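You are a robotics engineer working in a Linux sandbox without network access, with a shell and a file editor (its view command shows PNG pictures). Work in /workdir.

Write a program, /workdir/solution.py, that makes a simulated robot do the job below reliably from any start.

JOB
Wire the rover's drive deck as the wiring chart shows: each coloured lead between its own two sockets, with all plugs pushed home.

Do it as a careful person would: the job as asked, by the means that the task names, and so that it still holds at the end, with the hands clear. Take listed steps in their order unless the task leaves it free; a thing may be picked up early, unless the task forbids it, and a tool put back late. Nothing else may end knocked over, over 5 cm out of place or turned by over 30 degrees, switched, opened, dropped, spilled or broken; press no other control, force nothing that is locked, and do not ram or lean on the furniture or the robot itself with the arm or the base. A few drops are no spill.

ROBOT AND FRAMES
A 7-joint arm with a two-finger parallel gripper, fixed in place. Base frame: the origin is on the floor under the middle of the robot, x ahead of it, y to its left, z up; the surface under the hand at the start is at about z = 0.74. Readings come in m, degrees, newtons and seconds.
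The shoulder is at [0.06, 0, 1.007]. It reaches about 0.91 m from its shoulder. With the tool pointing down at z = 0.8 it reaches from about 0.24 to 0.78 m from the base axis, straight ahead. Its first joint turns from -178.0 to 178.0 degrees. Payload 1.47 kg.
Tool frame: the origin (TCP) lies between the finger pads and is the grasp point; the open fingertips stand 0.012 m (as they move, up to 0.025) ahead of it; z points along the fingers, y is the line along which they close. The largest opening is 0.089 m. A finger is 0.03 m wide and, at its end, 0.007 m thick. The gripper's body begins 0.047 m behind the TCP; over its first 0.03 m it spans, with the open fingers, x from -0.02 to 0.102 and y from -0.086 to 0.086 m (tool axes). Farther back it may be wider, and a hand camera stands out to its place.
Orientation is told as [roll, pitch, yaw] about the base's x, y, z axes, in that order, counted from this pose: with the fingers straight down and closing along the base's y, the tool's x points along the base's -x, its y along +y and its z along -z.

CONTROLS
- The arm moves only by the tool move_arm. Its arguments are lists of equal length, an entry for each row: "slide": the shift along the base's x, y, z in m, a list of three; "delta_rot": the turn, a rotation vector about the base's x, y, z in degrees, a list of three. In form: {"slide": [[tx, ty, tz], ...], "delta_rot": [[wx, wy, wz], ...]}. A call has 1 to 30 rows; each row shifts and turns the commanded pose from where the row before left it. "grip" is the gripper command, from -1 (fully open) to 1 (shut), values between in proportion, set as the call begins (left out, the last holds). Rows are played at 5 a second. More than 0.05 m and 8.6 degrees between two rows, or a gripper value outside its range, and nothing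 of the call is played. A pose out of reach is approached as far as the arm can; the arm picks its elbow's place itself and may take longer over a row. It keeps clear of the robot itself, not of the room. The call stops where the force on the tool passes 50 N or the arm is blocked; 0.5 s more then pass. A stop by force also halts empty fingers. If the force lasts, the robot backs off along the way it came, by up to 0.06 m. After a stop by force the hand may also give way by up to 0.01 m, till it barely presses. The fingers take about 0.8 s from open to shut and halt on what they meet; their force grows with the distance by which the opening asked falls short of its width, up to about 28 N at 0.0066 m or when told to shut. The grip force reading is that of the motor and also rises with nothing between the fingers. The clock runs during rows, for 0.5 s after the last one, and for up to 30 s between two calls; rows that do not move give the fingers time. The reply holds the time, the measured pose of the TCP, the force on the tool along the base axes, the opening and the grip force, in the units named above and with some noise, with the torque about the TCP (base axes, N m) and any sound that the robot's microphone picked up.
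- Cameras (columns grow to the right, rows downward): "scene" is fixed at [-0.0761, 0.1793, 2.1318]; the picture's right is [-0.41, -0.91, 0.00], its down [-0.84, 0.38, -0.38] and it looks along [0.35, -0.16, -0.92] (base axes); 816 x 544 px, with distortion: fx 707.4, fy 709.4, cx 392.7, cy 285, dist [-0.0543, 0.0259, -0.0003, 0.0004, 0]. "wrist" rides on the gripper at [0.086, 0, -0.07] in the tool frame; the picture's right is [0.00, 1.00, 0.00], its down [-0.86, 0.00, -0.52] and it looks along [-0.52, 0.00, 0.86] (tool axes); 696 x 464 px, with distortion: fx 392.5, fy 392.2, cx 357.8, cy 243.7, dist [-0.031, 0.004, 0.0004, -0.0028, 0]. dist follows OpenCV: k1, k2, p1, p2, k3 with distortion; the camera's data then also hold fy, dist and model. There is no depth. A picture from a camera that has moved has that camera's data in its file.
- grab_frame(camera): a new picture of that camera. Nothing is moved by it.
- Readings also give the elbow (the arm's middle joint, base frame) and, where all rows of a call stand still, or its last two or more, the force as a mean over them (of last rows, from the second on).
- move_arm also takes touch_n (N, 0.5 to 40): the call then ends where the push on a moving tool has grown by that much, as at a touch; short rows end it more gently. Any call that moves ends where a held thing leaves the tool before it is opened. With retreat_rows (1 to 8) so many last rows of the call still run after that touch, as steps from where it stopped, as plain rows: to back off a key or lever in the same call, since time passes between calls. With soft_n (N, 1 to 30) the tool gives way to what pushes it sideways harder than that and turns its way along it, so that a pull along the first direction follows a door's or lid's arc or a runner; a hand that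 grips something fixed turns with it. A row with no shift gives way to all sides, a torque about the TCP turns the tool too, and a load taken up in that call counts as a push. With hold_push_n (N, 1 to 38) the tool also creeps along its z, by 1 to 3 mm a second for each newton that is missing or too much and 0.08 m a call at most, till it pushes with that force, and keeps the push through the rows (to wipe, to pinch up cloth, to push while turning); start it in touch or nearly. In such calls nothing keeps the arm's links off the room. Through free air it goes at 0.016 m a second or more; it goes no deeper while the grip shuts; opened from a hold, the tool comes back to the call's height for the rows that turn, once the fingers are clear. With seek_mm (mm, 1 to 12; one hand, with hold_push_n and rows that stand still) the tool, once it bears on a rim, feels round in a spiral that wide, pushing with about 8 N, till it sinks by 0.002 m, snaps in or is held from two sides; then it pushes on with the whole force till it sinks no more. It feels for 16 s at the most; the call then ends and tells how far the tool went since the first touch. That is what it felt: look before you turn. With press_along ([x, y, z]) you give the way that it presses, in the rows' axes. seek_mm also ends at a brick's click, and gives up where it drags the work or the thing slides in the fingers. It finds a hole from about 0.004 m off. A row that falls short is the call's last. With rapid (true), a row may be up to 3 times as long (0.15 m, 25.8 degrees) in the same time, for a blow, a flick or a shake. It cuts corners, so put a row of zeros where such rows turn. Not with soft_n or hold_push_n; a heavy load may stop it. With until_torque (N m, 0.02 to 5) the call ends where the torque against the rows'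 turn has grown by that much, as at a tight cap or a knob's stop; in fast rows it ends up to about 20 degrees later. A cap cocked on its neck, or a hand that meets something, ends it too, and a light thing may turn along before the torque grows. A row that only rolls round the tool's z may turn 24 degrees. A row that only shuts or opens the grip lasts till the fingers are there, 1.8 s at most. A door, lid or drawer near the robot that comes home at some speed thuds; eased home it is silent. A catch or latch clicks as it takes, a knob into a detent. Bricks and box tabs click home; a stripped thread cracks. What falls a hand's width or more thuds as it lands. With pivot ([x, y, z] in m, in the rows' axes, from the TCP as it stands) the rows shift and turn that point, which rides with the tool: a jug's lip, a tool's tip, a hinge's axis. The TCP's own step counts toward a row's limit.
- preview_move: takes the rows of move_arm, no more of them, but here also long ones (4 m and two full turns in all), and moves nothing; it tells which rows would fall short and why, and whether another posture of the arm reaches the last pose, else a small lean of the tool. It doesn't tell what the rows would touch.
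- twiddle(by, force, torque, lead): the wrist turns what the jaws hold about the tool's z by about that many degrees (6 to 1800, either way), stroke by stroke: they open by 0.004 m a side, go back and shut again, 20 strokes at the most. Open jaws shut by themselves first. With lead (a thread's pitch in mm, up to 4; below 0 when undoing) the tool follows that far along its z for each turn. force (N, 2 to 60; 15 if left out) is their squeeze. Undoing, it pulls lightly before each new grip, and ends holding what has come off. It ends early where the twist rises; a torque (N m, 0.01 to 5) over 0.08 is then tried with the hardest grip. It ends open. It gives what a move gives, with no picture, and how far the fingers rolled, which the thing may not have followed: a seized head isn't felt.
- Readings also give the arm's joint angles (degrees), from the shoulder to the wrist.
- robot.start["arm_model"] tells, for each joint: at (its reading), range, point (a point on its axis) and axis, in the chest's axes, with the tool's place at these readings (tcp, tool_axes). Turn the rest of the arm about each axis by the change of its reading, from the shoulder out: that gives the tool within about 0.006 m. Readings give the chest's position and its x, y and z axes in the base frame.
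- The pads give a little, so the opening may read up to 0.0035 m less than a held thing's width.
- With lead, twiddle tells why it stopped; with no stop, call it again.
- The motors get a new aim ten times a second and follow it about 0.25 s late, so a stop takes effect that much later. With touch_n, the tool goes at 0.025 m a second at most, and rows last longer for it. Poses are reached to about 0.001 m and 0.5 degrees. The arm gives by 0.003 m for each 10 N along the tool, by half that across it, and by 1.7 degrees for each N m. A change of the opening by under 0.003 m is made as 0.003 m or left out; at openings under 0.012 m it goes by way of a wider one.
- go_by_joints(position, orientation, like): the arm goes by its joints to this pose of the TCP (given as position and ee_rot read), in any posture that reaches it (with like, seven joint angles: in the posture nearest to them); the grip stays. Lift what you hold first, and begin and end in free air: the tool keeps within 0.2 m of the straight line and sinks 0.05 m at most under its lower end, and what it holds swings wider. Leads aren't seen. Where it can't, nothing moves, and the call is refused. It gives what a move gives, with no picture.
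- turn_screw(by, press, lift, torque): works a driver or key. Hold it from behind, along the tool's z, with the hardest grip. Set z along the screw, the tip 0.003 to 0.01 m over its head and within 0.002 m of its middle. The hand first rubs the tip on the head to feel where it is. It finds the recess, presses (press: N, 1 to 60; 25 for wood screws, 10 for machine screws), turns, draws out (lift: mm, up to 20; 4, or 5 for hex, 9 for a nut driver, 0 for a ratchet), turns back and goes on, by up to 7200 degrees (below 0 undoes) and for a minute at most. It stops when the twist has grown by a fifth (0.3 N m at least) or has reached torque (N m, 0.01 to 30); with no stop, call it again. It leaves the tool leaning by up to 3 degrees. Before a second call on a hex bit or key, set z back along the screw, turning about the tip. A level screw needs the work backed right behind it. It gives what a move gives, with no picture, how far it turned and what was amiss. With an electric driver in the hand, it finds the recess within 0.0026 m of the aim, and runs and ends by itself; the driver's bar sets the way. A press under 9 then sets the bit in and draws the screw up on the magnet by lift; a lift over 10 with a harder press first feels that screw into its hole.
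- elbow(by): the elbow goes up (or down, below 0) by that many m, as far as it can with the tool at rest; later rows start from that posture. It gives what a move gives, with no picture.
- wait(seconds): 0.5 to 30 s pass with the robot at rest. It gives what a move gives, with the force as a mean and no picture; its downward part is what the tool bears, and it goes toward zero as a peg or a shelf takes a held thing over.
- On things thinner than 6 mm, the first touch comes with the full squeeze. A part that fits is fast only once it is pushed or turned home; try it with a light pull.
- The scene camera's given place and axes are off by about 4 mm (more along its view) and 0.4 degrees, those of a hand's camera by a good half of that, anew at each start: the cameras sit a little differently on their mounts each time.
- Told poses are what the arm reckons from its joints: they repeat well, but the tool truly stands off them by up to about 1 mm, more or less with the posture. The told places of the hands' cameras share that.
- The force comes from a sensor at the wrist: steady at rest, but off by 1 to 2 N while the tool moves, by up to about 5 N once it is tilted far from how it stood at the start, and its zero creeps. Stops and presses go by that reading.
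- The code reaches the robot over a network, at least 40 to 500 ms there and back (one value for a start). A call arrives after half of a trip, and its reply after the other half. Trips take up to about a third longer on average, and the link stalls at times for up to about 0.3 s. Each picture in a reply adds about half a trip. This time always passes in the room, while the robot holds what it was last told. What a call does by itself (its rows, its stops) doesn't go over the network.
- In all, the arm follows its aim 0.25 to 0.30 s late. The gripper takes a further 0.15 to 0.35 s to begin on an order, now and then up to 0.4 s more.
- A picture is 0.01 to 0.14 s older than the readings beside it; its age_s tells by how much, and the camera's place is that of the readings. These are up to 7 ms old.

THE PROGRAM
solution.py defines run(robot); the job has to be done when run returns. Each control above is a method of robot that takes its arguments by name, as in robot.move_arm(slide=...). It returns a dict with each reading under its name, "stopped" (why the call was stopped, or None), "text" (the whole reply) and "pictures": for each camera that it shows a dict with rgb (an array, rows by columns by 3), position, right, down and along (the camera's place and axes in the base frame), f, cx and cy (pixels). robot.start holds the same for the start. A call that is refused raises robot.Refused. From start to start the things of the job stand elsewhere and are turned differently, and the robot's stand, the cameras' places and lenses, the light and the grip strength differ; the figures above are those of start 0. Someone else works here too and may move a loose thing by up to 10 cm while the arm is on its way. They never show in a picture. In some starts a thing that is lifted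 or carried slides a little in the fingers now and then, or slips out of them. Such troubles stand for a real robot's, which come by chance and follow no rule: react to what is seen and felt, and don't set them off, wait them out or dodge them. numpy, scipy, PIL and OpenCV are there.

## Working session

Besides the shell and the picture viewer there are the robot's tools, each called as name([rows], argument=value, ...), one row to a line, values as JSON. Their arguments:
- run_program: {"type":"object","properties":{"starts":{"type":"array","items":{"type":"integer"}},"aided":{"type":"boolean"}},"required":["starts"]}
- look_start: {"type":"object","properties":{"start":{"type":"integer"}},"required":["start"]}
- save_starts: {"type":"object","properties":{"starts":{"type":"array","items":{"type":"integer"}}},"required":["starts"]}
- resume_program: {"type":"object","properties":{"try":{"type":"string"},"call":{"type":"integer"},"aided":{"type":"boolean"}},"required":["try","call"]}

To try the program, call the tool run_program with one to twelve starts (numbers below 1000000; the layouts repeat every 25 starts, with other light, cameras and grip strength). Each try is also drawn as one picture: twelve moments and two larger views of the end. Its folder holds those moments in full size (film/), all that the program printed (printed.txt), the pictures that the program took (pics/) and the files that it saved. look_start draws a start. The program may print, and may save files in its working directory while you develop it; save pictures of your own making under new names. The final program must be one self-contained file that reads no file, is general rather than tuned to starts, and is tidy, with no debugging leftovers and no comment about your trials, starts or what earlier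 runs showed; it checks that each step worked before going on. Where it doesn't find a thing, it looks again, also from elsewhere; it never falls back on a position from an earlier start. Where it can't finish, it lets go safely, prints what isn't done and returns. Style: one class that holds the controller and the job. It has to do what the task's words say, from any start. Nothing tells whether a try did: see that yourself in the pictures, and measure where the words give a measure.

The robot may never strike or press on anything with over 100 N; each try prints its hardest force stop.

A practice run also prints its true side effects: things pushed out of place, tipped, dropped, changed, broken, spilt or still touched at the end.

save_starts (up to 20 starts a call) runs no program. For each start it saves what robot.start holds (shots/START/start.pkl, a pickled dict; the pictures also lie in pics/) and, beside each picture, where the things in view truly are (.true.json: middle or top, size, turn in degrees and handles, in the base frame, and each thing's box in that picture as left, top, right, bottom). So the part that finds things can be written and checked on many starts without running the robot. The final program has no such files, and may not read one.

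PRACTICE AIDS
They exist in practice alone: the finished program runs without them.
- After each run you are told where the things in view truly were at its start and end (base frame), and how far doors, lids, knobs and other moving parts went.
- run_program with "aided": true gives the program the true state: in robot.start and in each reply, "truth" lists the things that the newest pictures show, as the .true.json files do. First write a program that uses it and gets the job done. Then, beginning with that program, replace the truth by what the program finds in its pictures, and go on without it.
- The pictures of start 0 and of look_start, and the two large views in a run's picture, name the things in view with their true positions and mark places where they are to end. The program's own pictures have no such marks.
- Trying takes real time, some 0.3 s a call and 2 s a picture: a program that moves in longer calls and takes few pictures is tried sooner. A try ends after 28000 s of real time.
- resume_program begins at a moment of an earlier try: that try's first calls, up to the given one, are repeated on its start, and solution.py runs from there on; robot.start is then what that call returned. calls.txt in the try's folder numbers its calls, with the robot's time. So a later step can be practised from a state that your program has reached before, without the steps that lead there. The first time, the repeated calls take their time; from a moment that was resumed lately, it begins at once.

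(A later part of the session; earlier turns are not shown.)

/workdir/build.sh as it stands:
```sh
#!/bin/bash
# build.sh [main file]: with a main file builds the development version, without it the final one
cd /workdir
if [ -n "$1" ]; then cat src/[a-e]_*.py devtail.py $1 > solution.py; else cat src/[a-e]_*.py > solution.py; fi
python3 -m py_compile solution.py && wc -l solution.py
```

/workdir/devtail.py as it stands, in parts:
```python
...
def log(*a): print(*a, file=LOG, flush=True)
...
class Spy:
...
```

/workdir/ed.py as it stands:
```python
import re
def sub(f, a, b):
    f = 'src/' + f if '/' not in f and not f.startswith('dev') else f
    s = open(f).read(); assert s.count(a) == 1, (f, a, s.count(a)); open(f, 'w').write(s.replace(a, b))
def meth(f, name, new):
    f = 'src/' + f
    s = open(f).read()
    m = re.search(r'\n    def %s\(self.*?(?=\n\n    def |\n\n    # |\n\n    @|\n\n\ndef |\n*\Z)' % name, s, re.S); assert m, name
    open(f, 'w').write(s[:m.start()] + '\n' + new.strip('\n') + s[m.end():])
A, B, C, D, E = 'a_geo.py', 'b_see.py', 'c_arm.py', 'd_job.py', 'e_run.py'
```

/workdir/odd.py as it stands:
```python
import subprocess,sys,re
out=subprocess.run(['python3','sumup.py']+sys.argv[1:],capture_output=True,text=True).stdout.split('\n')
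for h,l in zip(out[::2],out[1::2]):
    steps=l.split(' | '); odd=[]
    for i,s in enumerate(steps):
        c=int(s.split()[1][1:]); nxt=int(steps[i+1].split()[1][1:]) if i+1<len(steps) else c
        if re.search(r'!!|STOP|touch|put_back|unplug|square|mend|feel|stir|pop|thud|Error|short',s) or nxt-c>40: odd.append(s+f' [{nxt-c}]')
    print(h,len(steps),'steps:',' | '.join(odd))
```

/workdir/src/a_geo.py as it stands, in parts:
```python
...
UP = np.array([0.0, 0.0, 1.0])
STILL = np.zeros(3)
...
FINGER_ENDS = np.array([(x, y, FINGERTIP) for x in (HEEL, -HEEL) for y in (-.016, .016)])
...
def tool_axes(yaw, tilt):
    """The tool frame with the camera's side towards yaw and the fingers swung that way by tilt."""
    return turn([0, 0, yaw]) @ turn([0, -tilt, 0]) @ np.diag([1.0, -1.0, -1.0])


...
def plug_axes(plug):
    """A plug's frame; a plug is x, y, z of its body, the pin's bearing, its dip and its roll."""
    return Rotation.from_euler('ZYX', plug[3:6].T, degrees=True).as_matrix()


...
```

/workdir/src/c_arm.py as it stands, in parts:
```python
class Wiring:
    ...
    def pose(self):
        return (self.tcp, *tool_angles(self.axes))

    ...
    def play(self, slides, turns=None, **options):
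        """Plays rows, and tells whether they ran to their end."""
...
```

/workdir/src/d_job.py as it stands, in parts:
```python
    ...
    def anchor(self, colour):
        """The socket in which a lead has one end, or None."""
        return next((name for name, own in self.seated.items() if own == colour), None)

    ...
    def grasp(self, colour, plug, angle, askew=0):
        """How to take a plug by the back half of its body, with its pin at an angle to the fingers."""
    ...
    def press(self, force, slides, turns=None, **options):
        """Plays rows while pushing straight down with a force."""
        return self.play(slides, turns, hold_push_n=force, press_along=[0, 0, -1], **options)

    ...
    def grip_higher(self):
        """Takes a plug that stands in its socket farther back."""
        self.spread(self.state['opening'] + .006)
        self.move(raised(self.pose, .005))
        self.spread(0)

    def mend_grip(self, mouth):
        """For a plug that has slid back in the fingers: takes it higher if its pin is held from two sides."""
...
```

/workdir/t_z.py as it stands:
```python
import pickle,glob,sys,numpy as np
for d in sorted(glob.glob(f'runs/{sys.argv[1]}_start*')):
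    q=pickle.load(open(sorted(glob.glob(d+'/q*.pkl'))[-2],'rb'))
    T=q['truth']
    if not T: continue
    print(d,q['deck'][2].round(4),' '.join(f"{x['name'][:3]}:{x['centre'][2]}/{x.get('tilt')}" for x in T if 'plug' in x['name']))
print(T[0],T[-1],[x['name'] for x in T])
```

```bash
cd /workdir; grep -n "passed its li\|passed 50\|force on the tool passed" runs/043_start*/log.txt | cut -c1-330; tail -32 runs/043_start138/log.txt | cut -c1-220; python3 t_z.py 043
```

```text
runs/043_start138/log.txt:889:  701 t1191 mo7 hold=35 soft=1 [0.5325 0.0226 0.8037] [17.5 -32.1] F [0.0, -1.1, -2.7] M [0.05, -0.13, -0.06] 0.016 27.7 J  heard: snap stopped in row 7: the force on the tool passed its limit at 51 N (the readings are from after the stop); the commanded pose is now the measured one
runs/043_start157/log.txt:642:  493 t803 mo30  [0.5173 -0.1225 0.9076] [103.6 -12.5] F [2.2, -0.6, 9.9] M [0.23, 0.06, 0.01] 0.0161 27.9 J [-22, 2, 11, 127, -16, 47, -104] heard: pop stopped in row 3: the force on the tool passed its limit at 55 N (the readings are from after the stop); the commanded pose is now the measured one
square_up [{pose:[[0.5546 -0.1987 0.7800] -59.5 29.8] angle:30 askew:0 plug:[0.5582 -0.2048 0.7548 300.5 30.2 -33.4] width:0.0201 back:[0.0000 -0.0000 1.0000] before:[[0.5546 -0.1987 0.8500] -59.5 29.8] off:0.0089 way:[[
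  690 t1167 mo1 grip=0.3701 [0.5546 -0.1991 0.7806] [-59.3 29.8] F [-0.8, 0.1, -2.2] M [-0.17, -0.21, 0.03] 0.0281 0.1 J  
  691 t1169 mo5 touc=6 [0.5472 -0.2019 0.7780] [-71.8 27.5] F [-0.7, 0.1, -2.2] M [-0.13, -0.26, 0.02] 0.0281 0.0 J  
  692 t1171 mo1 grip=1.0000 [0.5472 -0.2020 0.7781] [-71.8 27.5] F [-0.7, 0.3, -2.2] M [-0.15, -0.27, 0.01] 0.0215 27.9 J  
  693 t1172 mo5  [0.5548 -0.1985 0.7804] [-59.8 29.7] F [-0.9, -0.2, -2.5] M [-0.15, -0.21, 0.03] 0.0215 28.2 J  
  694 t1174 mo2  [0.5544 -0.1988 0.8206] [-59.3 30.1] F [-1.4, 0.0, -2.6] M [-0.15, -0.29, 0.07] 0.0215 27.9 J  
bring_second [2 LM] call 694
  696 t1178 mo17  [0.5300 0.0229 0.8598] [17.2 -26.3] F [-0.7, -1.1, -0.8] M [0.12, -0.04, -0.07] 0.0215 28.6 J [-4, 28, 12, 97, -10, 82, -6] 
plug_in [2] call 696
   pic 102 believed [-5.9  0.  26.6] a30 off-vertical 4 | true [-4.7 -0.5 23.3] off-vertical 6 at [0.516, 0.019, 0.841]
set_in [[0.5157 0.0176 0.7721] 17.2 -26.3] call 697
  698 t1179 mo2  [0.5305 0.0222 0.8347] [17.2 -25.5] F [-0.5, -0.9, -1.0] M [0.09, -0.05, -0.06] 0.0215 27.9 J  
  699 t1180 mo2 touc=6 [0.5308 0.0217 0.8196] [17.2 -26.2] F [-0.9, -1.1, -0.7] M [0.13, -0.08, -0.06] 0.0215 28.1 J  
  700 t1189 mo3 hold=28 seek=6 soft=1 [0.5300 0.0216 0.8080] [17.9 -29.6] F [-0.9, -1.4, 0.1] M [0.05, 0.02, -0.04] 0.016 28.0 J  the tool went since the first touch: [-0.0005, -0.0001, -0.0069] stopped in row 3: it sank
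rock_home [[0.5157 0.0176 0.7721] 17.2 15] call 700
  701 t1191 mo7 hold=35 soft=1 [0.5325 0.0226 0.8037] [17.5 -32.1] F [0.0, -1.1, -2.7] M [0.05, -0.13, -0.06] 0.016 27.7 J  heard: snap stopped in row 7: the force on the tool passed its limit at 51 N (the readings are f
 set_in -> True
push_fully [[0.5157 0.0176 0.7721]] call 701
  702 t1193 mo7 hold=32 soft=1 [0.5336 0.0227 0.8021] [17.3 -34.3] F [-1.7, -1.7, 29.1] M [0.05, 0.05, -0.06] 0.016 27.3 J  
  703 t1194 mo4 hold=2 soft=1 [0.5336 0.0226 0.8022] [17.3 -34.4] F [0.4, -0.2, 5.9] M [0.02, -0.1, -0.06] 0.016 28.2 J  
  704 t1196 mo1 grip=0.4151 [0.5334 0.0231 0.8023] [17.3 -34.3] F [-1.6, 0.2, -0.9] M [0.15, -0.01, -0.1] 0.0257 0.0 J  
  705 t1197 mo3  [0.5311 0.0217 0.8336] [17.3 -34.9] F [-0.8, -1.0, -1.2] M [0.09, -0.03, -0.08] 0.0261 0.2 J  
disentangle [] call 705
  706 t1203 mo7 touc=4 [0.5974 0.0426 0.9316] [17.2 10.2] F [-0.5, 0.4, -2.1] M [-0.02, -0.13, -0.02] 0.0261 0.0 J  
  707 t1204 mo4  [0.5980 0.0430 1.0129] [17.2 10.3] F [-0.3, 0.4, -2.1] M [-0.02, -0.11, -0.03] 0.0261 0.0 J  
check_seats [] call 707
  708 t1207 go0  [0.4792 0.0461 1.0719] [-70.2 24.7] F [-1.2, 0.0, -2.4] M [-0.13, -0.22, 0.07] 0.0261 0.0 J [-7, -15, 23, 118, -20, 75, 91] 
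   pic 103 
  710 t1210 go0  [0.4473 0.0005 1.0721] [0.0000 24.9] F [-0.3, 0.6, -2.2] M [-0.07, -0.18, -0.06] 0.0261 0.0 J [0, -38, 0, 141, 0, 51, 0] 
   pic 104 
  712 t1213 go0  [0.4796 -0.0447 1.0720] [70.0 24.9] F [0.0, 0.0, -1.4] M [0.09, -0.03, -0.01] 0.0261 0.0 J [-7, -14, -11, 117, 23, 76, -93] 
   pic 105 
runs/043_start138 0.7722 red:0.786/0 red:0.786/1 yel:0.787/1 yel:0.788/4 blu:0.786/0 blu:0.787/1 whi:0.787/1 whi:0.787/1 gre:0.786/1 gre:0.786/1
runs/043_start155 0.7723 red:0.786/0 red:0.786/1 yel:0.786/1 yel:0.786/0 blu:0.786/0 blu:0.787/2 whi:0.787/2 whi:0.787/2 gre:0.786/0 gre:0.786/1
runs/043_start157 0.7723 red:0.786/0 red:0.786/0 yel:0.787/3 yel:0.786/0 blu:0.786/0 blu:0.787/3 whi:0.786/0 whi:0.786/1 gre:0.786/0 gre:0.786/0
runs/043_start160 0.7722 red:0.786/1 red:0.786/1 yel:0.787/3 yel:0.787/3 blu:0.786/1 blu:0.787/2 whi:0.787/4 whi:0.786/1 gre:0.786/1 gre:0.786/0
{'name': 'red lead', 'centre': [0.461, 0.067, 0.858], 'corners': [[0.455, 0.106, 0.826], [0.447, 0.106, 0.863], [0.464, 0.013, 0.821], [0.465, 0.014, 0.807]], 'top_z': 0.899} {'name': 'orange lead', 'centre': [0.392, 0.012, 0.844], 'corners': [[0.386, 0.066, 0.841], [0.357, 0.049, 0.807], [0.407, -0.036, 0.859], [0.425, -0.033, 0.807]], 'top_z': 0.867} ['red lead', 'red plug', 'red plug', 'yellow lead', 'yellow plug', 'yellow plug', 'blue lead', 'blue plug', 'blue plug', 'white lead', 'white plug', 'white plug', 'green lead', 'green plug', 'green plug', 'orange lead']
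```

```bash
cd /workdir; cat > t_ag.py <<'E'
import re,sys,glob,numpy as np
exec(open('src/a_geo.py').read())
out=[]
for run in sys.argv[1:]:
  for d in sorted(glob.glob(f'runs/{run}_start*')):
    L=open(d+'/log.txt').read().split('\n')
    for i,l in enumerate(L):
        if l.startswith('push_fully ['):
            mz=float(l.split('[[')[1].split(']')[0].split()[2])
            last=None
            for m in L[i+1:i+9]:
                if 'hold=32' in m: last=m
                if m.startswith(('wire_end','disent','check')): break
            if last:
                g=re.findall(r'\[([-\d. ]+)\]',last)
                p=np.array(g[0].split(),float); y,t=map(float,g[1].split())
                out.append(((p+FINGER_ENDS@tool_axes(y,t).T)[:,2].min()-mz,d,last.split()[0],t))
a=np.array([o[0] for o in out])*1000
print(len(a),np.percentile(a,[0,1,5,25,50,75,100]).round(1))
for o in sorted(out)[:14]: print(round(o[0]*1000,1),o[1:])
E
python3 t_ag.py 042 043; sed -n 1,90p src/a_geo.py
```

```text
270 [-0.9  0.4  1.3  2.1  3.   4.8 11.3]
-0.9 ('runs/042_start150', '304', -36.9)
-0.3 ('runs/042_start153', '391', -37.6)
-0.1 ('runs/043_start157', '426', -33.1)
0.7 ('runs/042_start160', '75', -38.3)
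0.8 ('runs/043_start160', '280', -39.7)
0.8 ('runs/042_start160', '161', -34.3)
1.1 ('runs/043_start138', '446', -33.9)
1.1 ('runs/043_start160', '70', -34.2)
1.1 ('runs/043_start138', '42', -35.4)
1.2 ('runs/042_start158', '325', -31.7)
1.2 ('runs/043_start155', '163', -32.6)
1.2 ('runs/042_start155', '97', -37.4)
1.3 ('runs/042_start160', '134', -35.8)
1.3 ('runs/043_start157', '69', -33.7)
"""Wires the rover's drive deck after the chart that stands behind it.

The hand camera finds the deck, reads the chart and finds each plug. First one plug of each lead is taken off
the table, with the hand leaning back, and trailed to the hub, so that the other is left lying beside the deck;
then those go to their own sockets. A plug's pin is felt into the socket and pushed until it has snapped and
sinks no more. Where the hand has no room to bring the pin upright, the plug is swivelled in the socket between
the eased fingers.
"""
import contextlib
import itertools
from types import SimpleNamespace

import cv2
import numpy as np
from scipy.optimize import least_squares, linear_sum_assignment, minimize
from scipy.spatial.transform import Rotation

UP = np.array([0.0, 0.0, 1.0])
STILL = np.zeros(3)
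TABLE = .74

# The deck, about the middle of the hub's top: x towards the chart, y towards the battery.
HUB = {'1': (.020, .0645), '2': (.020, .0175), '3': (.020, -.0295), '4': (.020, -.0765),
       '5': (-.020, .0645), '6': (-.020, .0175), '7': (-.020, -.0295), '8': (-.020, -.0765)}
MOTORS = {'LR': (.088, .0985), 'LM': (.088, -.0115), 'LF': (.088, -.1215),
          'RR': (-.088, .0985), 'RM': (-.088, -.0115), 'RF': (-.088, -.1215)}
OUTER = {'BATTERY': (.010, .1555), 'RADIO': (.010, -.1545), **MOTORS}
SOCKETS = {**HUB, **OUTER}
DECK_HEIGHT = .0325
PLATE, BOLT = (.125, .195, .004), (.110, .180, .008)
# Its blocks: x from and to, y from and to, and the lead colours that a block may be taken for.
BLOCKS = [(-.039, .039, -.099, .099, ('green',)), (-.038, .038, .127, .183, ('orange', 'yellow')),
          (-.038, .038, -.183, -.127, ('blue',))]
BLOCKS += [(x - .016, x + .016, y - .014, y + .068, ()) for x, y in MOTORS.values()]

# Room that is left to the counter beyond the table's right edge: from which y outwards, and up to which height.
COUNTER = ((-.492, .1), (-.58, .3))
# The bearing in which the cord from a socket of the hub leaves room for those beside it.
FAN = {'1': 76, '2': 68, '3': -68, '4': -82, '5': 104, '6': 110, '7': -118, '8': -92}

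# The chart: half its width, its length up the slope, its lean, its stand's depth, and how it draws the deck.
CHART = SimpleNamespace(half=.21, length=.30, lean=30.0, foot=.16, middle=.1675, squeeze=.84)

# The leads: hue from and to, and the usual saturation, with the table taken as neutral.
COLOURS = {'red': (-7, 13, .66), 'orange': (15, 38, .66), 'yellow': (40, 72, .62), 'green': (100, 165, .48),
           'blue': (200, 242, .52), 'purple': (252, 305, .47), 'pink': (315, 352, .40), 'white': None}

# A plug, about the middle of its body and along its pin.
PINS = {colour: (.0275, .0015) if colour == 'pink' else (.024, .0025) for colour in COLOURS}  # its tip, its radius
BODY = np.array([np.multiply(side, np.array([.0095, .0055, .0055]) + .0025 * np.array(way) / np.linalg.norm(way))
                 for side in itertools.product((-1, 1), repeat=3)
                 for way in itertools.product((0, 1), repeat=3) if any(way)])
SLEEVE, STUB = (np.array([(x, r * np.cos(a), r * np.sin(a)) for x, r in ends for a in np.arange(8) * np.pi / 4])
                for ends in (((-.011, .0045), (-.022, .0031)), ((-.020, .0021), (-.029, .0021))))

BLEED = .6  # pixels by which a colour spreads past its edge

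# The hand, in the tool frame.
LENS = np.array([.086, 0.0, -.070])
LENS_TILT = 31.0
FINGERTIP = .0245
HEEL = -.015
FINGER_ENDS = np.array([(x, y, FINGERTIP) for x in (HEEL, -HEEL) for y in (-.016, .016)])
SHOULDER = np.array([.06, 0.0, 1.007])
# Balls that take up the fingers, then the rest of the hand and the wrist with a margin: x, y, z, radius.
FINGER_BALLS = np.array([(x, side * y, z, r) for side in (-1, 1) for y, z, r in ((.016, .0205, .004), (.021, 0, .008))
                         for x in (-.015 + r, 0, .015 - r)])
HAND_BALLS = np.array([(x, side * y, z, r) for side in (-1, 1) for x, y, z, r in
                       ((0, .035, -.03, .022), (0, .04, -.06, .026), (.045, .015, -.068, .022),
                        (.086, .012, -.068, .022), (.086, .035, -.068, .022))]
                      + [(0, 0, z, .053) for z in (-.11, -.15, -.19, -.23, -.26)])
WRIST = SimpleNamespace(behind=.247, aside=.076, radius=.065, nearest=.21, farthest=.635, swing=168)
WIDEST, AJAR = .0889, .026
THINNEST, FLAT, EDGES = .0135, .0178, .0235  # openings on a plug: the least, the most on its faces and on its edges
LEVER = (.0285, .010)  # where a plug swivels in eased fingers: behind its tip, and towards the camera
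PROUD = .015  # how far the middle of a seated plug's body stands over its socket
HOVER, OVER_LEADS, OVER_ARCHES = .045, .125, .16  # heights over the deck
SPAN = .22  # how far from its socket a lead's free end comes to lie
SLANT = 4  # the lean with which a pin is set in, since the push tips the hand the other way
STEEPEST = 68  # the largest angle between pin and fingers with which a plug can be set in


def altered(record, **changes):
    return SimpleNamespace(**{**vars(record), **changes})


def turn(vector):
    """The matrix of a rotation vector in degrees."""
    return Rotation.from_rotvec(vector, degrees=True).as_matrix()
```

```bash
cd /workdir; python3 - <<'E'
from ed import *
meth(D,'mend_grip','''    def mend_grip(self, mouth):
        """For a plug that has slid back in the fingers: takes it higher if the socket keeps it from going aside."""
        self.press(2, [STILL] * 7, soft_n=1)
        aside, places = self.axes[:, 1], []
        for shift in (.001, -.002, .001):
            self.play([shift * aside] * 2 + [STILL] * 2)
            places.append(self.tcp @ aside)
        if places[0] - places[1] > .0013:
            self.held.tries += 2
            raise RuntimeError('the plug has shifted in the fingers')
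        self.grip_higher()
        self.held.tip, self.held.angle = (mouth - .007 * UP - self.tcp) @ self.axes * (1, 0, 1), -self.pose[2]
''')
E
grep -n "def mend_grip" -A16 src/d_job.py; cat m_deep.py; cat > m_stress2.py <<'E'
class Stress(Dev):
    def entries(self, name, cord):
        if name in '2367' and not self.anchor(self.held.colour) and not self.tried[name]:
            cord = cord + {'2': 45, '3': -45, '6': 25, '7': -40}[name]
        return super().entries(name, cord)
    def pick_up(self, colour, grasp):
        if colour in ('red', 'white', 'pink', 'green') and (self.anchor(colour) or colour == 'green') and not self.troubles[colour]:
            shift = .005 * plug_axes(grasp.plug)[:, 0] * (1, 1, 0)
            grasp.pose = (grasp.pose[0] + shift, *grasp.pose[1:]); grasp.plug = grasp.plug + np.append(shift, [0, 0, 0]); log('   DEEP')
        super().pick_up(colour, grasp)
def run(robot):
    w = Stress(Spy(robot))
    try: w.run()
    except Exception: log(traceback.format_exc()); print('CRASH')
    print(len(w.seated), w.heard)
E
./build.sh m_stress2.py
```

```text
427:    def mend_grip(self, mouth):
428-        """For a plug that has slid back in the fingers: takes it higher if the socket keeps it from going aside."""
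429-        self.press(2, [STILL] * 7, soft_n=1)
430-        aside, places = self.axes[:, 1], []
431-        for shift in (.001, -.002, .001):
432-            self.play([shift * aside] * 2 + [STILL] * 2)
433-            places.append(self.tcp @ aside)
434-        if places[0] - places[1] > .0013:
435-            self.held.tries += 2
436-            raise RuntimeError('the plug has shifted in the fingers')
437-        self.grip_higher()
438-        self.held.tip, self.held.angle = (mouth - .007 * UP - self.tcp) @ self.axes * (1, 0, 1), -self.pose[2]
439-
440-    def rock_home(self, mouth, yaw, clicks):
441-        """Pushes hard with the plug leaning a little to one side and the other, until it snaps."""
442-        for lean in (2, SLANT, 10, -5):
443-            if self.aground(mouth):
def run(robot):
    w = Dev(Spy(robot))
    def truth(what):
        r = w.listen(robot.grab_frame(camera='wrist'))
        T = [x for x in r['truth'] if x['name'] == 'white plug']
        print(what, w.tcp.round(4), np.round(w.pose[1:], 1), w.force, w.state['opening'], [(x['centre'], x.get('tilt')) for x in T][:1], w.heard, [l for l in r['text'].split('\n') if 'heard' in l])
    w.press(28, [STILL] * 3, seek_mm=6, soft_n=1); print('seek', w.tcp, w.heard, w.state['stopped'])
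    w.press(35, [STILL] * 7, soft_n=1); truth('35')
    w.press(30, [STILL] * 7, soft_n=1); truth('pushed 30')
    w.press(30, [STILL] * 7, soft_n=1); truth('pushed 30')
    w.press(2, [STILL] * 4, soft_n=1); truth('eased')
    w.spread(AJAR); truth('open')
    w.move(raised(w.pose, .035), step=.02); truth('up')
1580 solution.py
```

run_program(starts=[160,155,138], aided=true)

```text
start 160: the program ran to its end; ended at 1014 s after 576 calls; force stops 0; side effects: none; picture: runs/044_start160/film.png
truly, at the start (base frame, m): red lead middle [0.534, 0.334, 0.744]; red plug middle [0.398, 0.316, 0.748], turned -83.0 degrees; red plug middle [0.669, 0.351, 0.748], turned -83.0 degrees; yellow lead middle [0.538, -0.353, 0.744]; yellow plug middle [0.402, -0.368, 0.748], turned -87.0 degrees; yellow plug middle [0.674, -0.335, 0.748], turned -83.0 degrees; blue lead middle [0.422, 0.393, 0.744]; blue plug middle [0.285, 0.395, 0.748], turned -91.0 degrees; blue plug middle [0.559, 0.391, 0.748], turned -91.0 degrees; white lead middle [0.44, 0.188, 0.744]; white plug middle [0.303, 0.194, 0.748], turned -93.0 degrees; white plug middle [0.577, 0.182, 0.748], turned -93.0 degrees; green lead middle [0.453, -0.295, 0.744]; green plug middle [0.317, -0.306, 0.748], turned -86.0 degrees; green plug middle [0.59, -0.284, 0.748], turned -86.0 degrees; orange lead middle [0.534, 0.244, 0.744]
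truly, at the end (base frame, m): red lead middle [0.461, 0.073, 0.856]; red plug middle [0.455, 0.105, 0.786], turned 178.0 degrees; red plug middle [0.465, 0.014, 0.786], turned 167.0 degrees; yellow lead middle [0.493, -0.022, 0.848]; yellow plug middle [0.465, -0.033, 0.786], turned 11.0 degrees; yellow plug middle [0.533, -0.062, 0.787], turned -142.0 degrees; blue lead middle [0.417, -0.141, 0.849]; blue plug middle [0.465, -0.08, 0.786], turned 167.0 degrees; blue plug middle [0.357, -0.172, 0.786], turned 137.0 degrees; white lead middle [0.493, -0.168, 0.856]; white plug middle [0.465, -0.127, 0.786], turned 146.0 degrees; white plug middle [0.533, -0.172, 0.786], turned -158.0 degrees; green lead middle [0.484, 0.047, 0.853]; green plug middle [0.425, 0.014, 0.786], turned -26.0 degrees; green plug middle [0.533, 0.048, 0.786], turned -145.0 degrees; orange lead middle [0.381, 0.002, 0.856]
16 of 16 plugs are home.
16 {'snap': 16, 'pop': 0}

start 155: the program ran to its end; ended at 983 s after 567 calls; force stops 0; side effects: none; picture: runs/044_start155/film.png
truly, at the start (base frame, m): red lead middle [0.478, 0.344, 0.744]; red plug middle [0.341, 0.35, 0.748], turned -93.0 degrees; red plug middle [0.614, 0.338, 0.748], turned -93.0 degrees; yellow lead middle [0.469, -0.349, 0.744]; yellow plug middle [0.332, -0.354, 0.748], turned -88.0 degrees; yellow plug middle [0.605, -0.345, 0.748], turned -88.0 degrees; blue lead middle [0.49, 0.455, 0.744]; blue plug middle [0.355, 0.435, 0.748], turned -82.0 degrees; blue plug middle [0.626, 0.474, 0.748], turned -82.0 degrees; white lead middle [0.503, 0.22, 0.744]; white plug middle [0.367, 0.209, 0.748], turned -85.0 degrees; white plug middle [0.639, 0.232, 0.748], turned -85.0 degrees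; green lead middle [0.562, -0.25, 0.744]; green plug middle [0.43, -0.212, 0.748], turned -106.0 degrees; green plug middle [0.694, -0.287, 0.748], turned -103.0 degrees; orange lead middle [0.568, 0.248, 0.744]
truly, at the end (base frame, m): red lead middle [0.499, 0.13, 0.809]; red plug middle [0.515, 0.064, 0.786], turned -4.0 degrees; red plug middle [0.505, 0.156, 0.787], turned -86.0 degrees; yellow lead middle [0.538, 0.021, 0.849]; yellow plug middle [0.583, -0.012, 0.786], turned 134.0 degrees; yellow plug middle [0.515, 0.017, 0.786], turned -162.0 degrees; blue lead middle [0.469, -0.096, 0.842]; blue plug middle [0.407, -0.122, 0.786], turned -138.0 degrees; blue plug middle [0.515, -0.03, 0.786], turned -34.0 degrees; white lead middle [0.535, -0.129, 0.829]; white plug middle [0.583, -0.122, 0.786], turned 34.0 degrees; white plug middle [0.515, -0.077, 0.786], turned -40.0 degrees; green lead middle [0.547, 0.08, 0.834]; green plug middle [0.583, 0.098, 0.787], turned 144.0 degrees; green plug middle [0.475, 0.064, 0.786], turned 145.0 degrees; orange lead middle [0.424, 0.035, 0.809]
16 of 16 plugs are home.
16 {'snap': 16, 'pop': 0}

start 138: the program ran to its end; ended at 858 s after 517 calls; force stops 0; side effects: none; picture: runs/044_start138/film.png
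truly, at the start (base frame, m): red lead middle [0.538, 0.351, 0.744]; red plug middle [0.402, 0.36, 0.748], turned -94.0 degrees; red plug middle [0.675, 0.341, 0.748], turned -94.0 degrees; yellow lead middle [0.584, -0.343, 0.744]; yellow plug middle [0.447, -0.335, 0.748], turned -94.0 degrees; yellow plug middle [0.72, -0.352, 0.748], turned -94.0 degrees; blue lead middle [0.527, 0.413, 0.744]; blue plug middle [0.39, 0.412, 0.748], turned -90.0 degrees; blue plug middle [0.664, 0.413, 0.748], turned -90.0 degrees; white lead middle [0.482, 0.228, 0.744]; white plug middle [0.345, 0.23, 0.748], turned -91.0 degrees; white plug middle [0.619, 0.226, 0.748], turned -91.0 degrees; green lead middle [0.483, -0.21, 0.744]; green plug middle [0.348, -0.187, 0.748], turned -101.0 degrees; green plug middle [0.618, -0.232, 0.748], turned -100.0 degrees; orange lead middle [0.5, 0.282, 0.744]
truly, at the end (base frame, m): red lead middle [0.517, 0.115, 0.859]; red plug middle [0.505, 0.155, 0.786], turned -162.0 degrees; red plug middle [0.515, 0.064, 0.786], turned 175.0 degrees; yellow lead middle [0.537, 0.021, 0.848]; yellow plug middle [0.583, -0.012, 0.786], turned 135.0 degrees; yellow plug middle [0.515, 0.017, 0.786], turned -163.0 degrees; blue lead middle [0.468, -0.097, 0.842]; blue plug middle [0.407, -0.122, 0.786], turned -138.0 degrees; blue plug middle [0.515, -0.03, 0.787], turned -33.0 degrees; white lead middle [0.542, -0.119, 0.856]; white plug middle [0.515, -0.077, 0.786], turned 140.0 degrees; white plug middle [0.583, -0.122, 0.786], turned -145.0 degrees; green lead middle [0.543, 0.063, 0.828]; green plug middle [0.583, 0.098, 0.786], turned 146.0 degrees; green plug middle [0.475, 0.064, 0.787], turned 144.0 degrees; orange lead middle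 [0.442, 0.071, 0.854]
16 of 16 plugs are home.
16 {'snap': 16, 'pop': 0}
```

```bash
cd /workdir; python3 odd.py 044; python3 t_z.py 044 | head -3; for s in 138 155 160; do echo == $s; grep -n "^mend_grip \[" -A12 runs/044_start$s/log.txt | cut -c1-170 | grep -v "^--"; done | head -120
```

```text
== 044_start138 t 858 17 steps: gre c100 >5 rock_home mend_grip snap(c130) [39] | pur c224 !!take:e was no room to take the plug(c242,p40) [18] | yel c302 square_up >LM snap [33] | gre c385 >LR rock_home mend_grip snap(c412) [37] | whi c422 square_up >LF snap [29]
== 044_start155 t 982 16 steps: gre c74 >5 rock_home mend_grip snap(c104) [35] | yel c274 square_up >LM snap [29] | ora c303 >RR rock_home snap(c350) [53] | gre c381 put_back >LR rock_home mend_grip snap(c432) [57] | whi c438 square_up >LF rock_home mend_grip snap(c466) [38] | red c506 >BATTERY sw24 rock_home stir rock_home mend_grip snap(c555) check_seats [0]
== 044_start160 t 1014 19 steps: ora c165 touch(c179) square_up !!take:fingers did not close on the plug(c182,p33) [17] | pur c268 square_up >RM snap(c292) [30] | gre c377 !!take:fingers did not close on the plug(c418,p68) [41] | gre c418 !!take:fingers did not close on the plug(c435,p71) [17] | whi c465 >LF rock_home mend_grip snap(c494) [39] | pin c504 >RADIO rock_home mend_grip snap(c531) [37]
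runs/044_start138 0.7724 red:0.786/0 red:0.786/0 yel:0.786/1 yel:0.786/0 blu:0.786/0 blu:0.787/2 whi:0.786/0 whi:0.786/1 gre:0.786/1 gre:0.787/1
runs/044_start155 0.7723 red:0.786/1 red:0.787/2 yel:0.786/0 yel:0.786/0 blu:0.786/0 blu:0.786/1 whi:0.786/1 whi:0.786/0 gre:0.787/2 gre:0.786/0
runs/044_start160 0.772 red:0.786/0 red:0.786/0 yel:0.786/1 yel:0.787/2 blu:0.786/1 blu:0.786/0 whi:0.786/1 whi:0.786/1 gre:0.786/0 gre:0.786/1
== 138
147:mend_grip [[0.4754 0.0648 0.7725]] call 122
148-  123 t208 mo7 hold=2 soft=1 [0.4638 0.0484 0.8022] [-125.1 -32.3] F [0.4, 0.9, 2.9] M [-0.07, 0.13, 0.02] 0.016 28.0 J  
149-  124 t210 mo4  [0.4636 0.0486 0.8023] [-125.3 -32.3] F [3.1, -1.6, 1.4] M [-0.16, 0.02, -0.07] 0.016 28.5 J  
150-  125 t211 mo4  [0.4640 0.0483 0.8023] [-124.9 -32.3] F [-2.5, 1.3, 4.8] M [0.01, 0.18, 0.08] 0.016 28.0 J  
151-  126 t212 mo4  [0.4638 0.0484 0.8023] [-125.1 -32.3] F [0.4, 0.5, 2.7] M [-0.04, 0.08, 0.01] 0.016 28.0 J  
152-  127 t214 mo1 grip=0.5051 [0.4642 0.0483 0.8020] [-125.1 -32.4] F [2.3, 0.5, 2.1] M [-0.12, 0.05, 0.02] 0.0218 0.9 J  
153-  128 t215 mo2  [0.4638 0.0481 0.8062] [-125.1 -32.3] F [0.9, 0.8, -0.3] M [-0.06, 0.1, 0.01] 0.0218 0.1 J  
154-  129 t216 mo1 grip=1.0000 [0.4640 0.0481 0.8063] [-125.1 -32.3] F [1.2, 0.8, -0.3] M [-0.08, 0.08, 0.0] 0.016 28.5 J  
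155-  130 t218 mo7 hold=35 soft=1 [0.4643 0.0478 0.8022] [-124.7 -33.1] F [-1.3, 2.2, 33.7] M [-0.1, 0.1, -0.02] 0.016 27.6 J  heard: snap
156- set_in -> True
157-push_fully [[0.4754 0.0648 0.7725]] call 130
158-  131 t220 mo4 hold=2 soft=1 [0.4642 0.0481 0.8023] [-125.4 -32.7] F [0.0, -1.4, 7.7] M [-0.11, 0.06, 0.01] 0.016 27.5 J  
159-  132 t222 mo1 grip=0.5051 [0.4636 0.0471 0.8025] [-125.0 -32.5] F [0.8, 0.6, 0.3] M [-0.03, 0.07, 0.02] 0.0218 0.1 J  
495:mend_grip [[0.5836 0.0989 0.7723]] call 404
496-  405 t672 mo7 hold=2 soft=1 [0.5943 0.1119 0.8017] [55.3 -29.0] F [1.0, -1.1, 1.1] M [0.02, -0.09, 0.05] 0.016 28.0 J  
497-  406 t674 mo4  [0.5944 0.1119 0.8017] [55.4 -29.1] F [-0.8, 0.3, 2.4] M [0.0, -0.01, 0.01] 0.016 28.1 J  
498-  407 t675 mo4  [0.5942 0.1120 0.8017] [55.3 -28.9] F [3.1, -1.6, 0.7] M [-0.01, -0.18, 0.05] 0.016 28.4 J  
499-  408 t676 mo4  [0.5942 0.1120 0.8017] [55.4 -29.0] F [1.8, -1.4, 1.2] M [0.0, -0.13, 0.05] 0.016 28.0 J  
500-  409 t678 mo1 grip=0.5051 [0.5934 0.1119 0.8016] [55.4 -29.0] F [0.4, -0.7, 1.9] M [-0.02, -0.02, 0.01] 0.0218 0.1 J  
501-  410 t678 mo2  [0.5933 0.1115 0.8056] [55.4 -29.1] F [-0.7, -0.3, -1.3] M [-0.04, -0.05, 0.02] 0.0218 0.2 J  
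502-  411 t680 mo1 grip=1.0000 [0.5932 0.1115 0.8056] [55.4 -29.2] F [-0.9, -0.1, -1.4] M [-0.04, -0.03, 0.02] 0.0164 28.1 J  
503-  412 t682 mo7 hold=35 soft=1 [0.5934 0.1129 0.8025] [54.7 -31.6] F [-1.1, 0.0, 31.8] M [-0.34, 0.24, 0.0] 0.016 27.5 J  heard: snap
504- set_in -> True
505-push_fully [[0.5836 0.0989 0.7723]] call 412
506-  413 t684 mo4 hold=2 soft=1 [0.5934 0.1131 0.8024] [55.1 -32.1] F [1.1, 0.5, 3.6] M [-0.03, -0.29, 0.06] 0.016 27.5 J  
507-  414 t685 mo1 grip=0.5051 [0.5934 0.1131 0.8024] [55.1 -32.1] F [-1.0, -0.4, -1.3] M [-0.02, -0.08, 0.03] 0.0218 0.2 J  
== 155
115:mend_grip [[0.4746 0.0629 0.7726]] call 96
116-  97 t169 mo7 hold=2 soft=1 [0.4648 0.0494 0.8026] [-125.7 -30.7] F [-1.9, -0.2, 2.4] M [0.07, -0.06, -0.01] 0.016 27.7 J  
117-  98 t171 mo4  [0.4647 0.0495 0.8026] [-125.8 -30.6] F [1.7, -2.1, 0.8] M [-0.03, -0.09, -0.01] 0.016 27.5 J  
118-  99 t172 mo4  [0.4649 0.0493 0.8026] [-125.5 -30.7] F [-4.6, 1.4, 4.4] M [0.07, -0.04, -0.04] 0.016 28.1 J  
119-  100 t174 mo4  [0.4648 0.0494 0.8026] [-125.6 -30.7] F [-1.3, -0.4, 2.7] M [0.07, -0.09, 0.05] 0.016 27.9 J  
120-  101 t175 mo1 grip=0.5051 [0.4653 0.0491 0.8025] [-125.6 -30.7] F [0.3, -0.9, 1.7] M [0.05, -0.2, -0.02] 0.0221 0.8 J  
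121-  102 t176 mo2  [0.4643 0.0495 0.8070] [-125.6 -30.7] F [-0.8, -0.3, -0.7] M [0.08, -0.13, -0.04] 0.0221 0.1 J  
122-  103 t177 mo1 grip=1.0000 [0.4645 0.0494 0.8071] [-125.6 -30.7] F [-0.9, -0.4, -0.8] M [0.11, -0.14, -0.03] 0.016 28.0 J  
123-  104 t179 mo7 hold=35 soft=1 [0.4647 0.0489 0.8035] [-124.8 -33.5] F [-3.1, 1.6, 32.7] M [0.42, -0.38, -0.02] 0.016 28.4 J  heard: snap
124- set_in -> True
125-push_fully [[0.4746 0.0629 0.7726]] call 104
126-  105 t181 mo7 hold=32 soft=1 [0.4645 0.0487 0.8026] [-125.0 -35.1] F [1.0, -0.3, 30.7] M [0.09, -0.15, 0.01] 0.016 27.9 J  
127-  106 t182 mo4 hold=2 soft=1 [0.4644 0.0489 0.8027] [-125.2 -34.9] F [-0.8, -0.9, 8.4] M [0.14, -0.18, 0.0] 0.016 27.8 J  
514:mend_grip [[0.5826 0.0968 0.7724]] call 424
515-  425 t722 mo7 hold=2 soft=1 [0.5942 0.1126 0.8027] [54.5 -34.1] F [1.0, 0.0, 1.6] M [0.12, 0.06, -0.06] 0.016 27.5 J  
516-  426 t723 mo4  [0.5943 0.1125 0.8027] [54.6 -34.2] F [-2.5, 1.3, 2.6] M [0.16, 0.12, -0.1] 0.016 28.2 J  
517-  427 t725 mo4  [0.5940 0.1127 0.8027] [54.6 -34.1] F [3.6, -1.7, 0.0] M [0.09, 0.01, -0.03] 0.016 27.9 J  
518-  428 t726 mo4  [0.5942 0.1126 0.8027] [54.5 -34.2] F [1.3, -0.1, 1.1] M [0.05, 0.03, -0.02] 0.016 28.1 J  
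519-  429 t727 mo1 grip=0.5051 [0.5941 0.1126 0.8026] [54.6 -34.2] F [1.0, 0.2, 1.2] M [0.06, 0.05, -0.02] 0.0221 0.1 J  
520-  430 t728 mo2  [0.5946 0.1131 0.8075] [54.6 -34.3] F [1.1, 0.0, 1.4] M [0.11, 0.05, -0.04] 0.0221 0.1 J  
521-  431 t730 mo1 grip=1.0000 [0.5945 0.1130 0.8076] [54.6 -34.4] F [1.0, 0.5, 1.5] M [0.09, 0.1, -0.05] 0.016 28.5 J  
522-  432 t732 mo7 hold=35 soft=1 [0.5948 0.1139 0.8037] [54.1 -36.8] F [-0.2, 0.1, 32.8] M [-0.28, 0.43, -0.04] 0.016 27.6 J  heard: snap
523- set_in -> True
524-push_fully [[0.5826 0.0968 0.7724]] call 432
525-  433 t734 mo7 hold=32 soft=1 [0.5949 0.1141 0.8025] [53.9 -39.1] F [0.2, -0.2, 33.1] M [-0.2, 0.31, -0.04] 0.016 28.1 J  
526-  434 t735 mo4 hold=2 soft=1 [0.5950 0.1142 0.8025] [54.2 -39.4] F [3.8, 0.8, 3.9] M [0.12, -0.06, -0.02] 0.016 27.5 J  
559:mend_grip [[0.5825 -0.1235 0.7722]] call 458
560-  459 t791 mo7 hold=2 soft=1 [0.5929 -0.1355 0.8042] [-56.6 -25.6] F [-3.0, 0.9, 4.7] M [0.17, 0.09, 0.02] 0.016 27.9 J  
561-  460 t793 mo4  [0.5927 -0.1355 0.8043] [-56.6 -25.3] F [0.6, 2.0, 3.3] M [0.21, -0.03, -0.05] 0.016 28.2 J  
562-  461 t794 mo4  [0.5930 -0.1353 0.8043] [-56.5 -25.5] F [-5.7, 0.1, 5.2] M [0.15, 0.18, 0.1] 0.016 28.1 J  
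563-  462 t796 mo4  [0.5929 -0.1354 0.8043] [-56.6 -25.3] F [-2.5, 0.9, 4.7] M [0.08, 0.08, 0.05] 0.016 28.6 J  
564-  463 t797 mo1 grip=0.5051 [0.5929 -0.1354 0.8042] [-56.6 -25.5] F [-0.6, 0.6, -0.3] M [-0.05, -0.07, 0.02] 0.0221 0.1 J  
565-  464 t798 mo2  [0.5929 -0.1360 0.8077] [-56.5 -24.8] F [-0.5, 0.4, -0.4] M [-0.03, -0.06, 0.02] 0.0221 0.2 J  
566-  465 t800 mo1 grip=1.0000 [0.5929 -0.1360 0.8077] [-56.5 -24.8] F [-0.6, 0.4, -0.8] M [0.0, -0.08, 0.01] 0.0165 28.5 J  
567-  466 t802 mo7 hold=35 soft=1 [0.5946 -0.1390 0.8020] [-56.0 -28.0] F [-2.5, -0.5, 31.9] M [0.35, 0.18, 0.04] 0.016 28.1 J  heard: snap
568- set_in -> True
569-push_fully [[0.5825 -0.1235 0.7722]] call 466
570-  467 t803 mo4 hold=2 soft=1 [0.5947 -0.1394 0.8018] [-56.3 -28.7] F [2.2, -0.4, 4.5] M [-0.05, -0.12, -0.02] 0.016 27.9 J  
571-  468 t805 mo1 grip=0.5051 [0.5947 -0.1394 0.8018] [-56.2 -28.7] F [-0.5, 0.6, -0.5] M [-0.04, -0.06, 0.02] 0.0221 0.0 J  
672:mend_grip [[0.5051 0.1538 0.7724]] call 547
673-  548 t949 mo7 hold=2 soft=1 [0.5038 0.1764 0.8028] [94.3 -35.0] F [0.5, -0.5, 1.3] M [0.16, 0.12, -0.04] 0.016 28.2 J  
674-  549 t950 mo4  [0.5041 0.1766 0.8028] [94.2 -35.2] F [-3.3, -1.7, 3.4] M [0.07, 0.24, -0.11] 0.016 28.1 J  
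675-  550 t952 mo4  [0.5035 0.1764 0.8029] [94.4 -34.9] F [5.5, 0.1, -0.2] M [0.15, 0.0, 0.04] 0.016 28.0 J  
676-  551 t953 mo4  [0.5037 0.1764 0.8029] [94.3 -35.0] F [1.7, -0.3, 1.2] M [0.17, 0.1, -0.03] 0.016 27.9 J  
677-  552 t955 mo1 grip=0.5051 [0.5038 0.1764 0.8029] [94.3 -35.0] F [1.0, -0.3, 1.4] M [0.15, 0.09, -0.03] 0.0221 0.1 J  
678-  553 t956 mo2  [0.5036 0.1764 0.8072] [94.3 -35.0] F [1.5, -0.3, 1.2] M [0.15, 0.14, -0.08] 0.0221 0.1 J  
679-  554 t957 mo1 grip=1.0000 [0.5036 0.1762 0.8073] [94.3 -34.9] F [1.3, -0.5, 1.3] M [0.11, 0.16, -0.06] 0.016 27.8 J  
680-  555 t959 mo7 hold=35 soft=1 [0.5040 0.1769 0.8037] [93.8 -37.3] F [1.0, -1.3, 32.8] M [-0.29, 0.15, -0.14] 0.016 27.9 J  heard: snap
681- set_in -> True
682-push_fully [[0.5051 0.1538 0.7724]] call 555
683-  556 t961 mo7 hold=32 soft=1 [0.5039 0.1777 0.8024] [93.9 -40.1] F [1.3, 0.4, 30.6] M [-0.25, 0.05, -0.06] 0.016 27.9 J  
684-  557 t963 mo4 hold=2 soft=1 [0.5038 0.1775 0.8024] [94.3 -39.9] F [2.6, 2.1, 4.2] M [0.2, 0.05, -0.04] 0.016 28.0 J  
== 160
596:mend_grip [[0.5328 -0.1729 0.7713]] call 486
597-  487 t867 mo7 hold=2 soft=1 [0.5376 -0.1865 0.8030] [-68.3 -24.8] F [-0.6, 0.7, 3.0] M [0.18, 0.14, -0.05] 0.016 27.6 J  
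598-  488 t868 mo4  [0.5375 -0.1865 0.8031] [-68.4 -24.6] F [1.8, 0.7, 1.9] M [0.16, 0.05, -0.1] 0.016 27.9 J  
599-  489 t870 mo4  [0.5377 -0.1864 0.8031] [-68.2 -24.5] F [-3.6, 0.0, 4.0] M [0.02, 0.11, 0.02] 0.016 27.5 J  
600-  490 t871 mo4  [0.5376 -0.1865 0.8031] [-68.3 -24.5] F [-1.0, 0.8, 3.0] M [0.08, 0.06, -0.05] 0.016 28.4 J  
601-  491 t873 mo1 grip=0.5051 [0.5373 -0.1863 0.8019] [-68.2 -24.1] F [-1.2, 0.7, 0.3] M [-0.11, -0.13, -0.04] 0.022 0.0 J  
602-  492 t874 mo2  [0.5381 -0.1854 0.8072] [-68.3 -24.1] F [-1.1, 1.0, 0.1] M [-0.13, -0.13, -0.03] 0.022 0.0 J  
603-  493 t876 mo1 grip=1.0000 [0.5382 -0.1854 0.8072] [-68.3 -24.1] F [-1.2, 0.9, 0.1] M [-0.12, -0.16, -0.02] 0.016 27.8 J  
604-  494 t878 mo7 hold=35 soft=1 [0.5396 -0.1887 0.8008] [-68.0 -27.3] F [-3.2, 0.1, 31.6] M [0.49, 0.18, 0.0] 0.016 27.6 J  heard: snap
605- set_in -> True
606-push_fully [[0.5328 -0.1729 0.7713]] call 494
607-  495 t879 mo4 hold=2 soft=1 [0.5396 -0.1890 0.8007] [-68.2 -27.8] F [2.5, -1.7, 3.0] M [-0.29, -0.24, -0.04] 0.016 27.4 J  
608-  496 t881 mo1 grip=0.5051 [0.5396 -0.1890 0.8007] [-68.2 -27.8] F [-1.2, 0.9, 0.2] M [-0.14, -0.14, -0.03] 0.022 0.0 J  
643:mend_grip [[0.4551 -0.2058 0.7719]] call 523
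644-  524 t924 mo7 hold=2 soft=1 [0.4608 -0.2228 0.7996] [-72.0 -28.6] F [-2.0, 1.5, 3.1] M [-0.12, -0.13, -0.04] 0.016 27.9 J  
645-  525 t925 mo4  [0.4607 -0.2228 0.7996] [-72.0 -28.5] F [1.1, 2.0, 2.7] M [-0.13, -0.18, -0.05] 0.016 28.5 J  
646-  526 t927 mo4  [0.4609 -0.2229 0.7995] [-72.0 -28.6] F [-5.6, 2.5, 5.3] M [-0.1, -0.13, -0.06] 0.016 28.0 J  
647-  527 t928 mo4  [0.4608 -0.2229 0.7996] [-72.0 -28.6] F [-2.5, 1.6, 3.5] M [-0.11, -0.13, -0.05] 0.016 27.8 J  
648-  528 t930 mo1 grip=0.5051 [0.4610 -0.2232 0.7995] [-72.0 -28.5] F [-1.6, 1.2, 3.1] M [-0.14, -0.14, -0.06] 0.0225 1.5 J  
649-  529 t931 mo2  [0.4609 -0.2233 0.8038] [-72.0 -28.6] F [-1.3, 0.8, 0.1] M [-0.1, -0.15, -0.05] 0.022 0.1 J  
650-  530 t932 mo1 grip=1.0000 [0.4609 -0.2233 0.8037] [-72.0 -28.6] F [-1.2, 0.9, 0.2] M [-0.12, -0.13, -0.03] 0.016 27.7 J  
651-  531 t934 mo7 hold=35 soft=1 [0.4615 -0.2243 0.8000] [-71.5 -30.9] F [-2.0, 1.2, 32.1] M [0.24, 0.07, -0.04] 0.016 27.8 J  heard: snap
652- set_in -> True
653-push_fully [[0.4551 -0.2058 0.7719]] call 531
654-  532 t936 mo4 hold=2 soft=1 [0.4614 -0.2243 0.8000] [-71.7 -31.1] F [1.2, -1.3, 3.9] M [-0.27, -0.37, -0.09] 0.016 28.5 J  
655-  533 t938 mo1 grip=0.5051 [0.4614 -0.2243 0.8000] [-71.7 -31.1] F [-1.4, 1.2, 0.3] M [-0.16, -0.16, -0.05] 0.022 0.0 J  
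```

```bash
cd /workdir; ./build.sh; cp solution.py old/final_c.py; rm -rf old/src_c; cp -r src old/src_c; awk 'length>120' solution.py | wc -l; grep -n "open(\|pickle\|truth\|log(" solution.py; grep -n "print(" solution.py; python3 -m pyflakes solution.py 2>&1 | head; grep -c "^class " solution.py
```

```text
1485 solution.py
0
1474:            print(f'Nothing is wired: {trouble}.')
1478:        print(f'{len(self.seated)} of {len(SOCKETS)} plugs are home.')
1481:                print(f'The {colour} lead is not in socket {name}: {self.troubles[colour][-1]}.')
python3.13: No module named pyflakes
1
```

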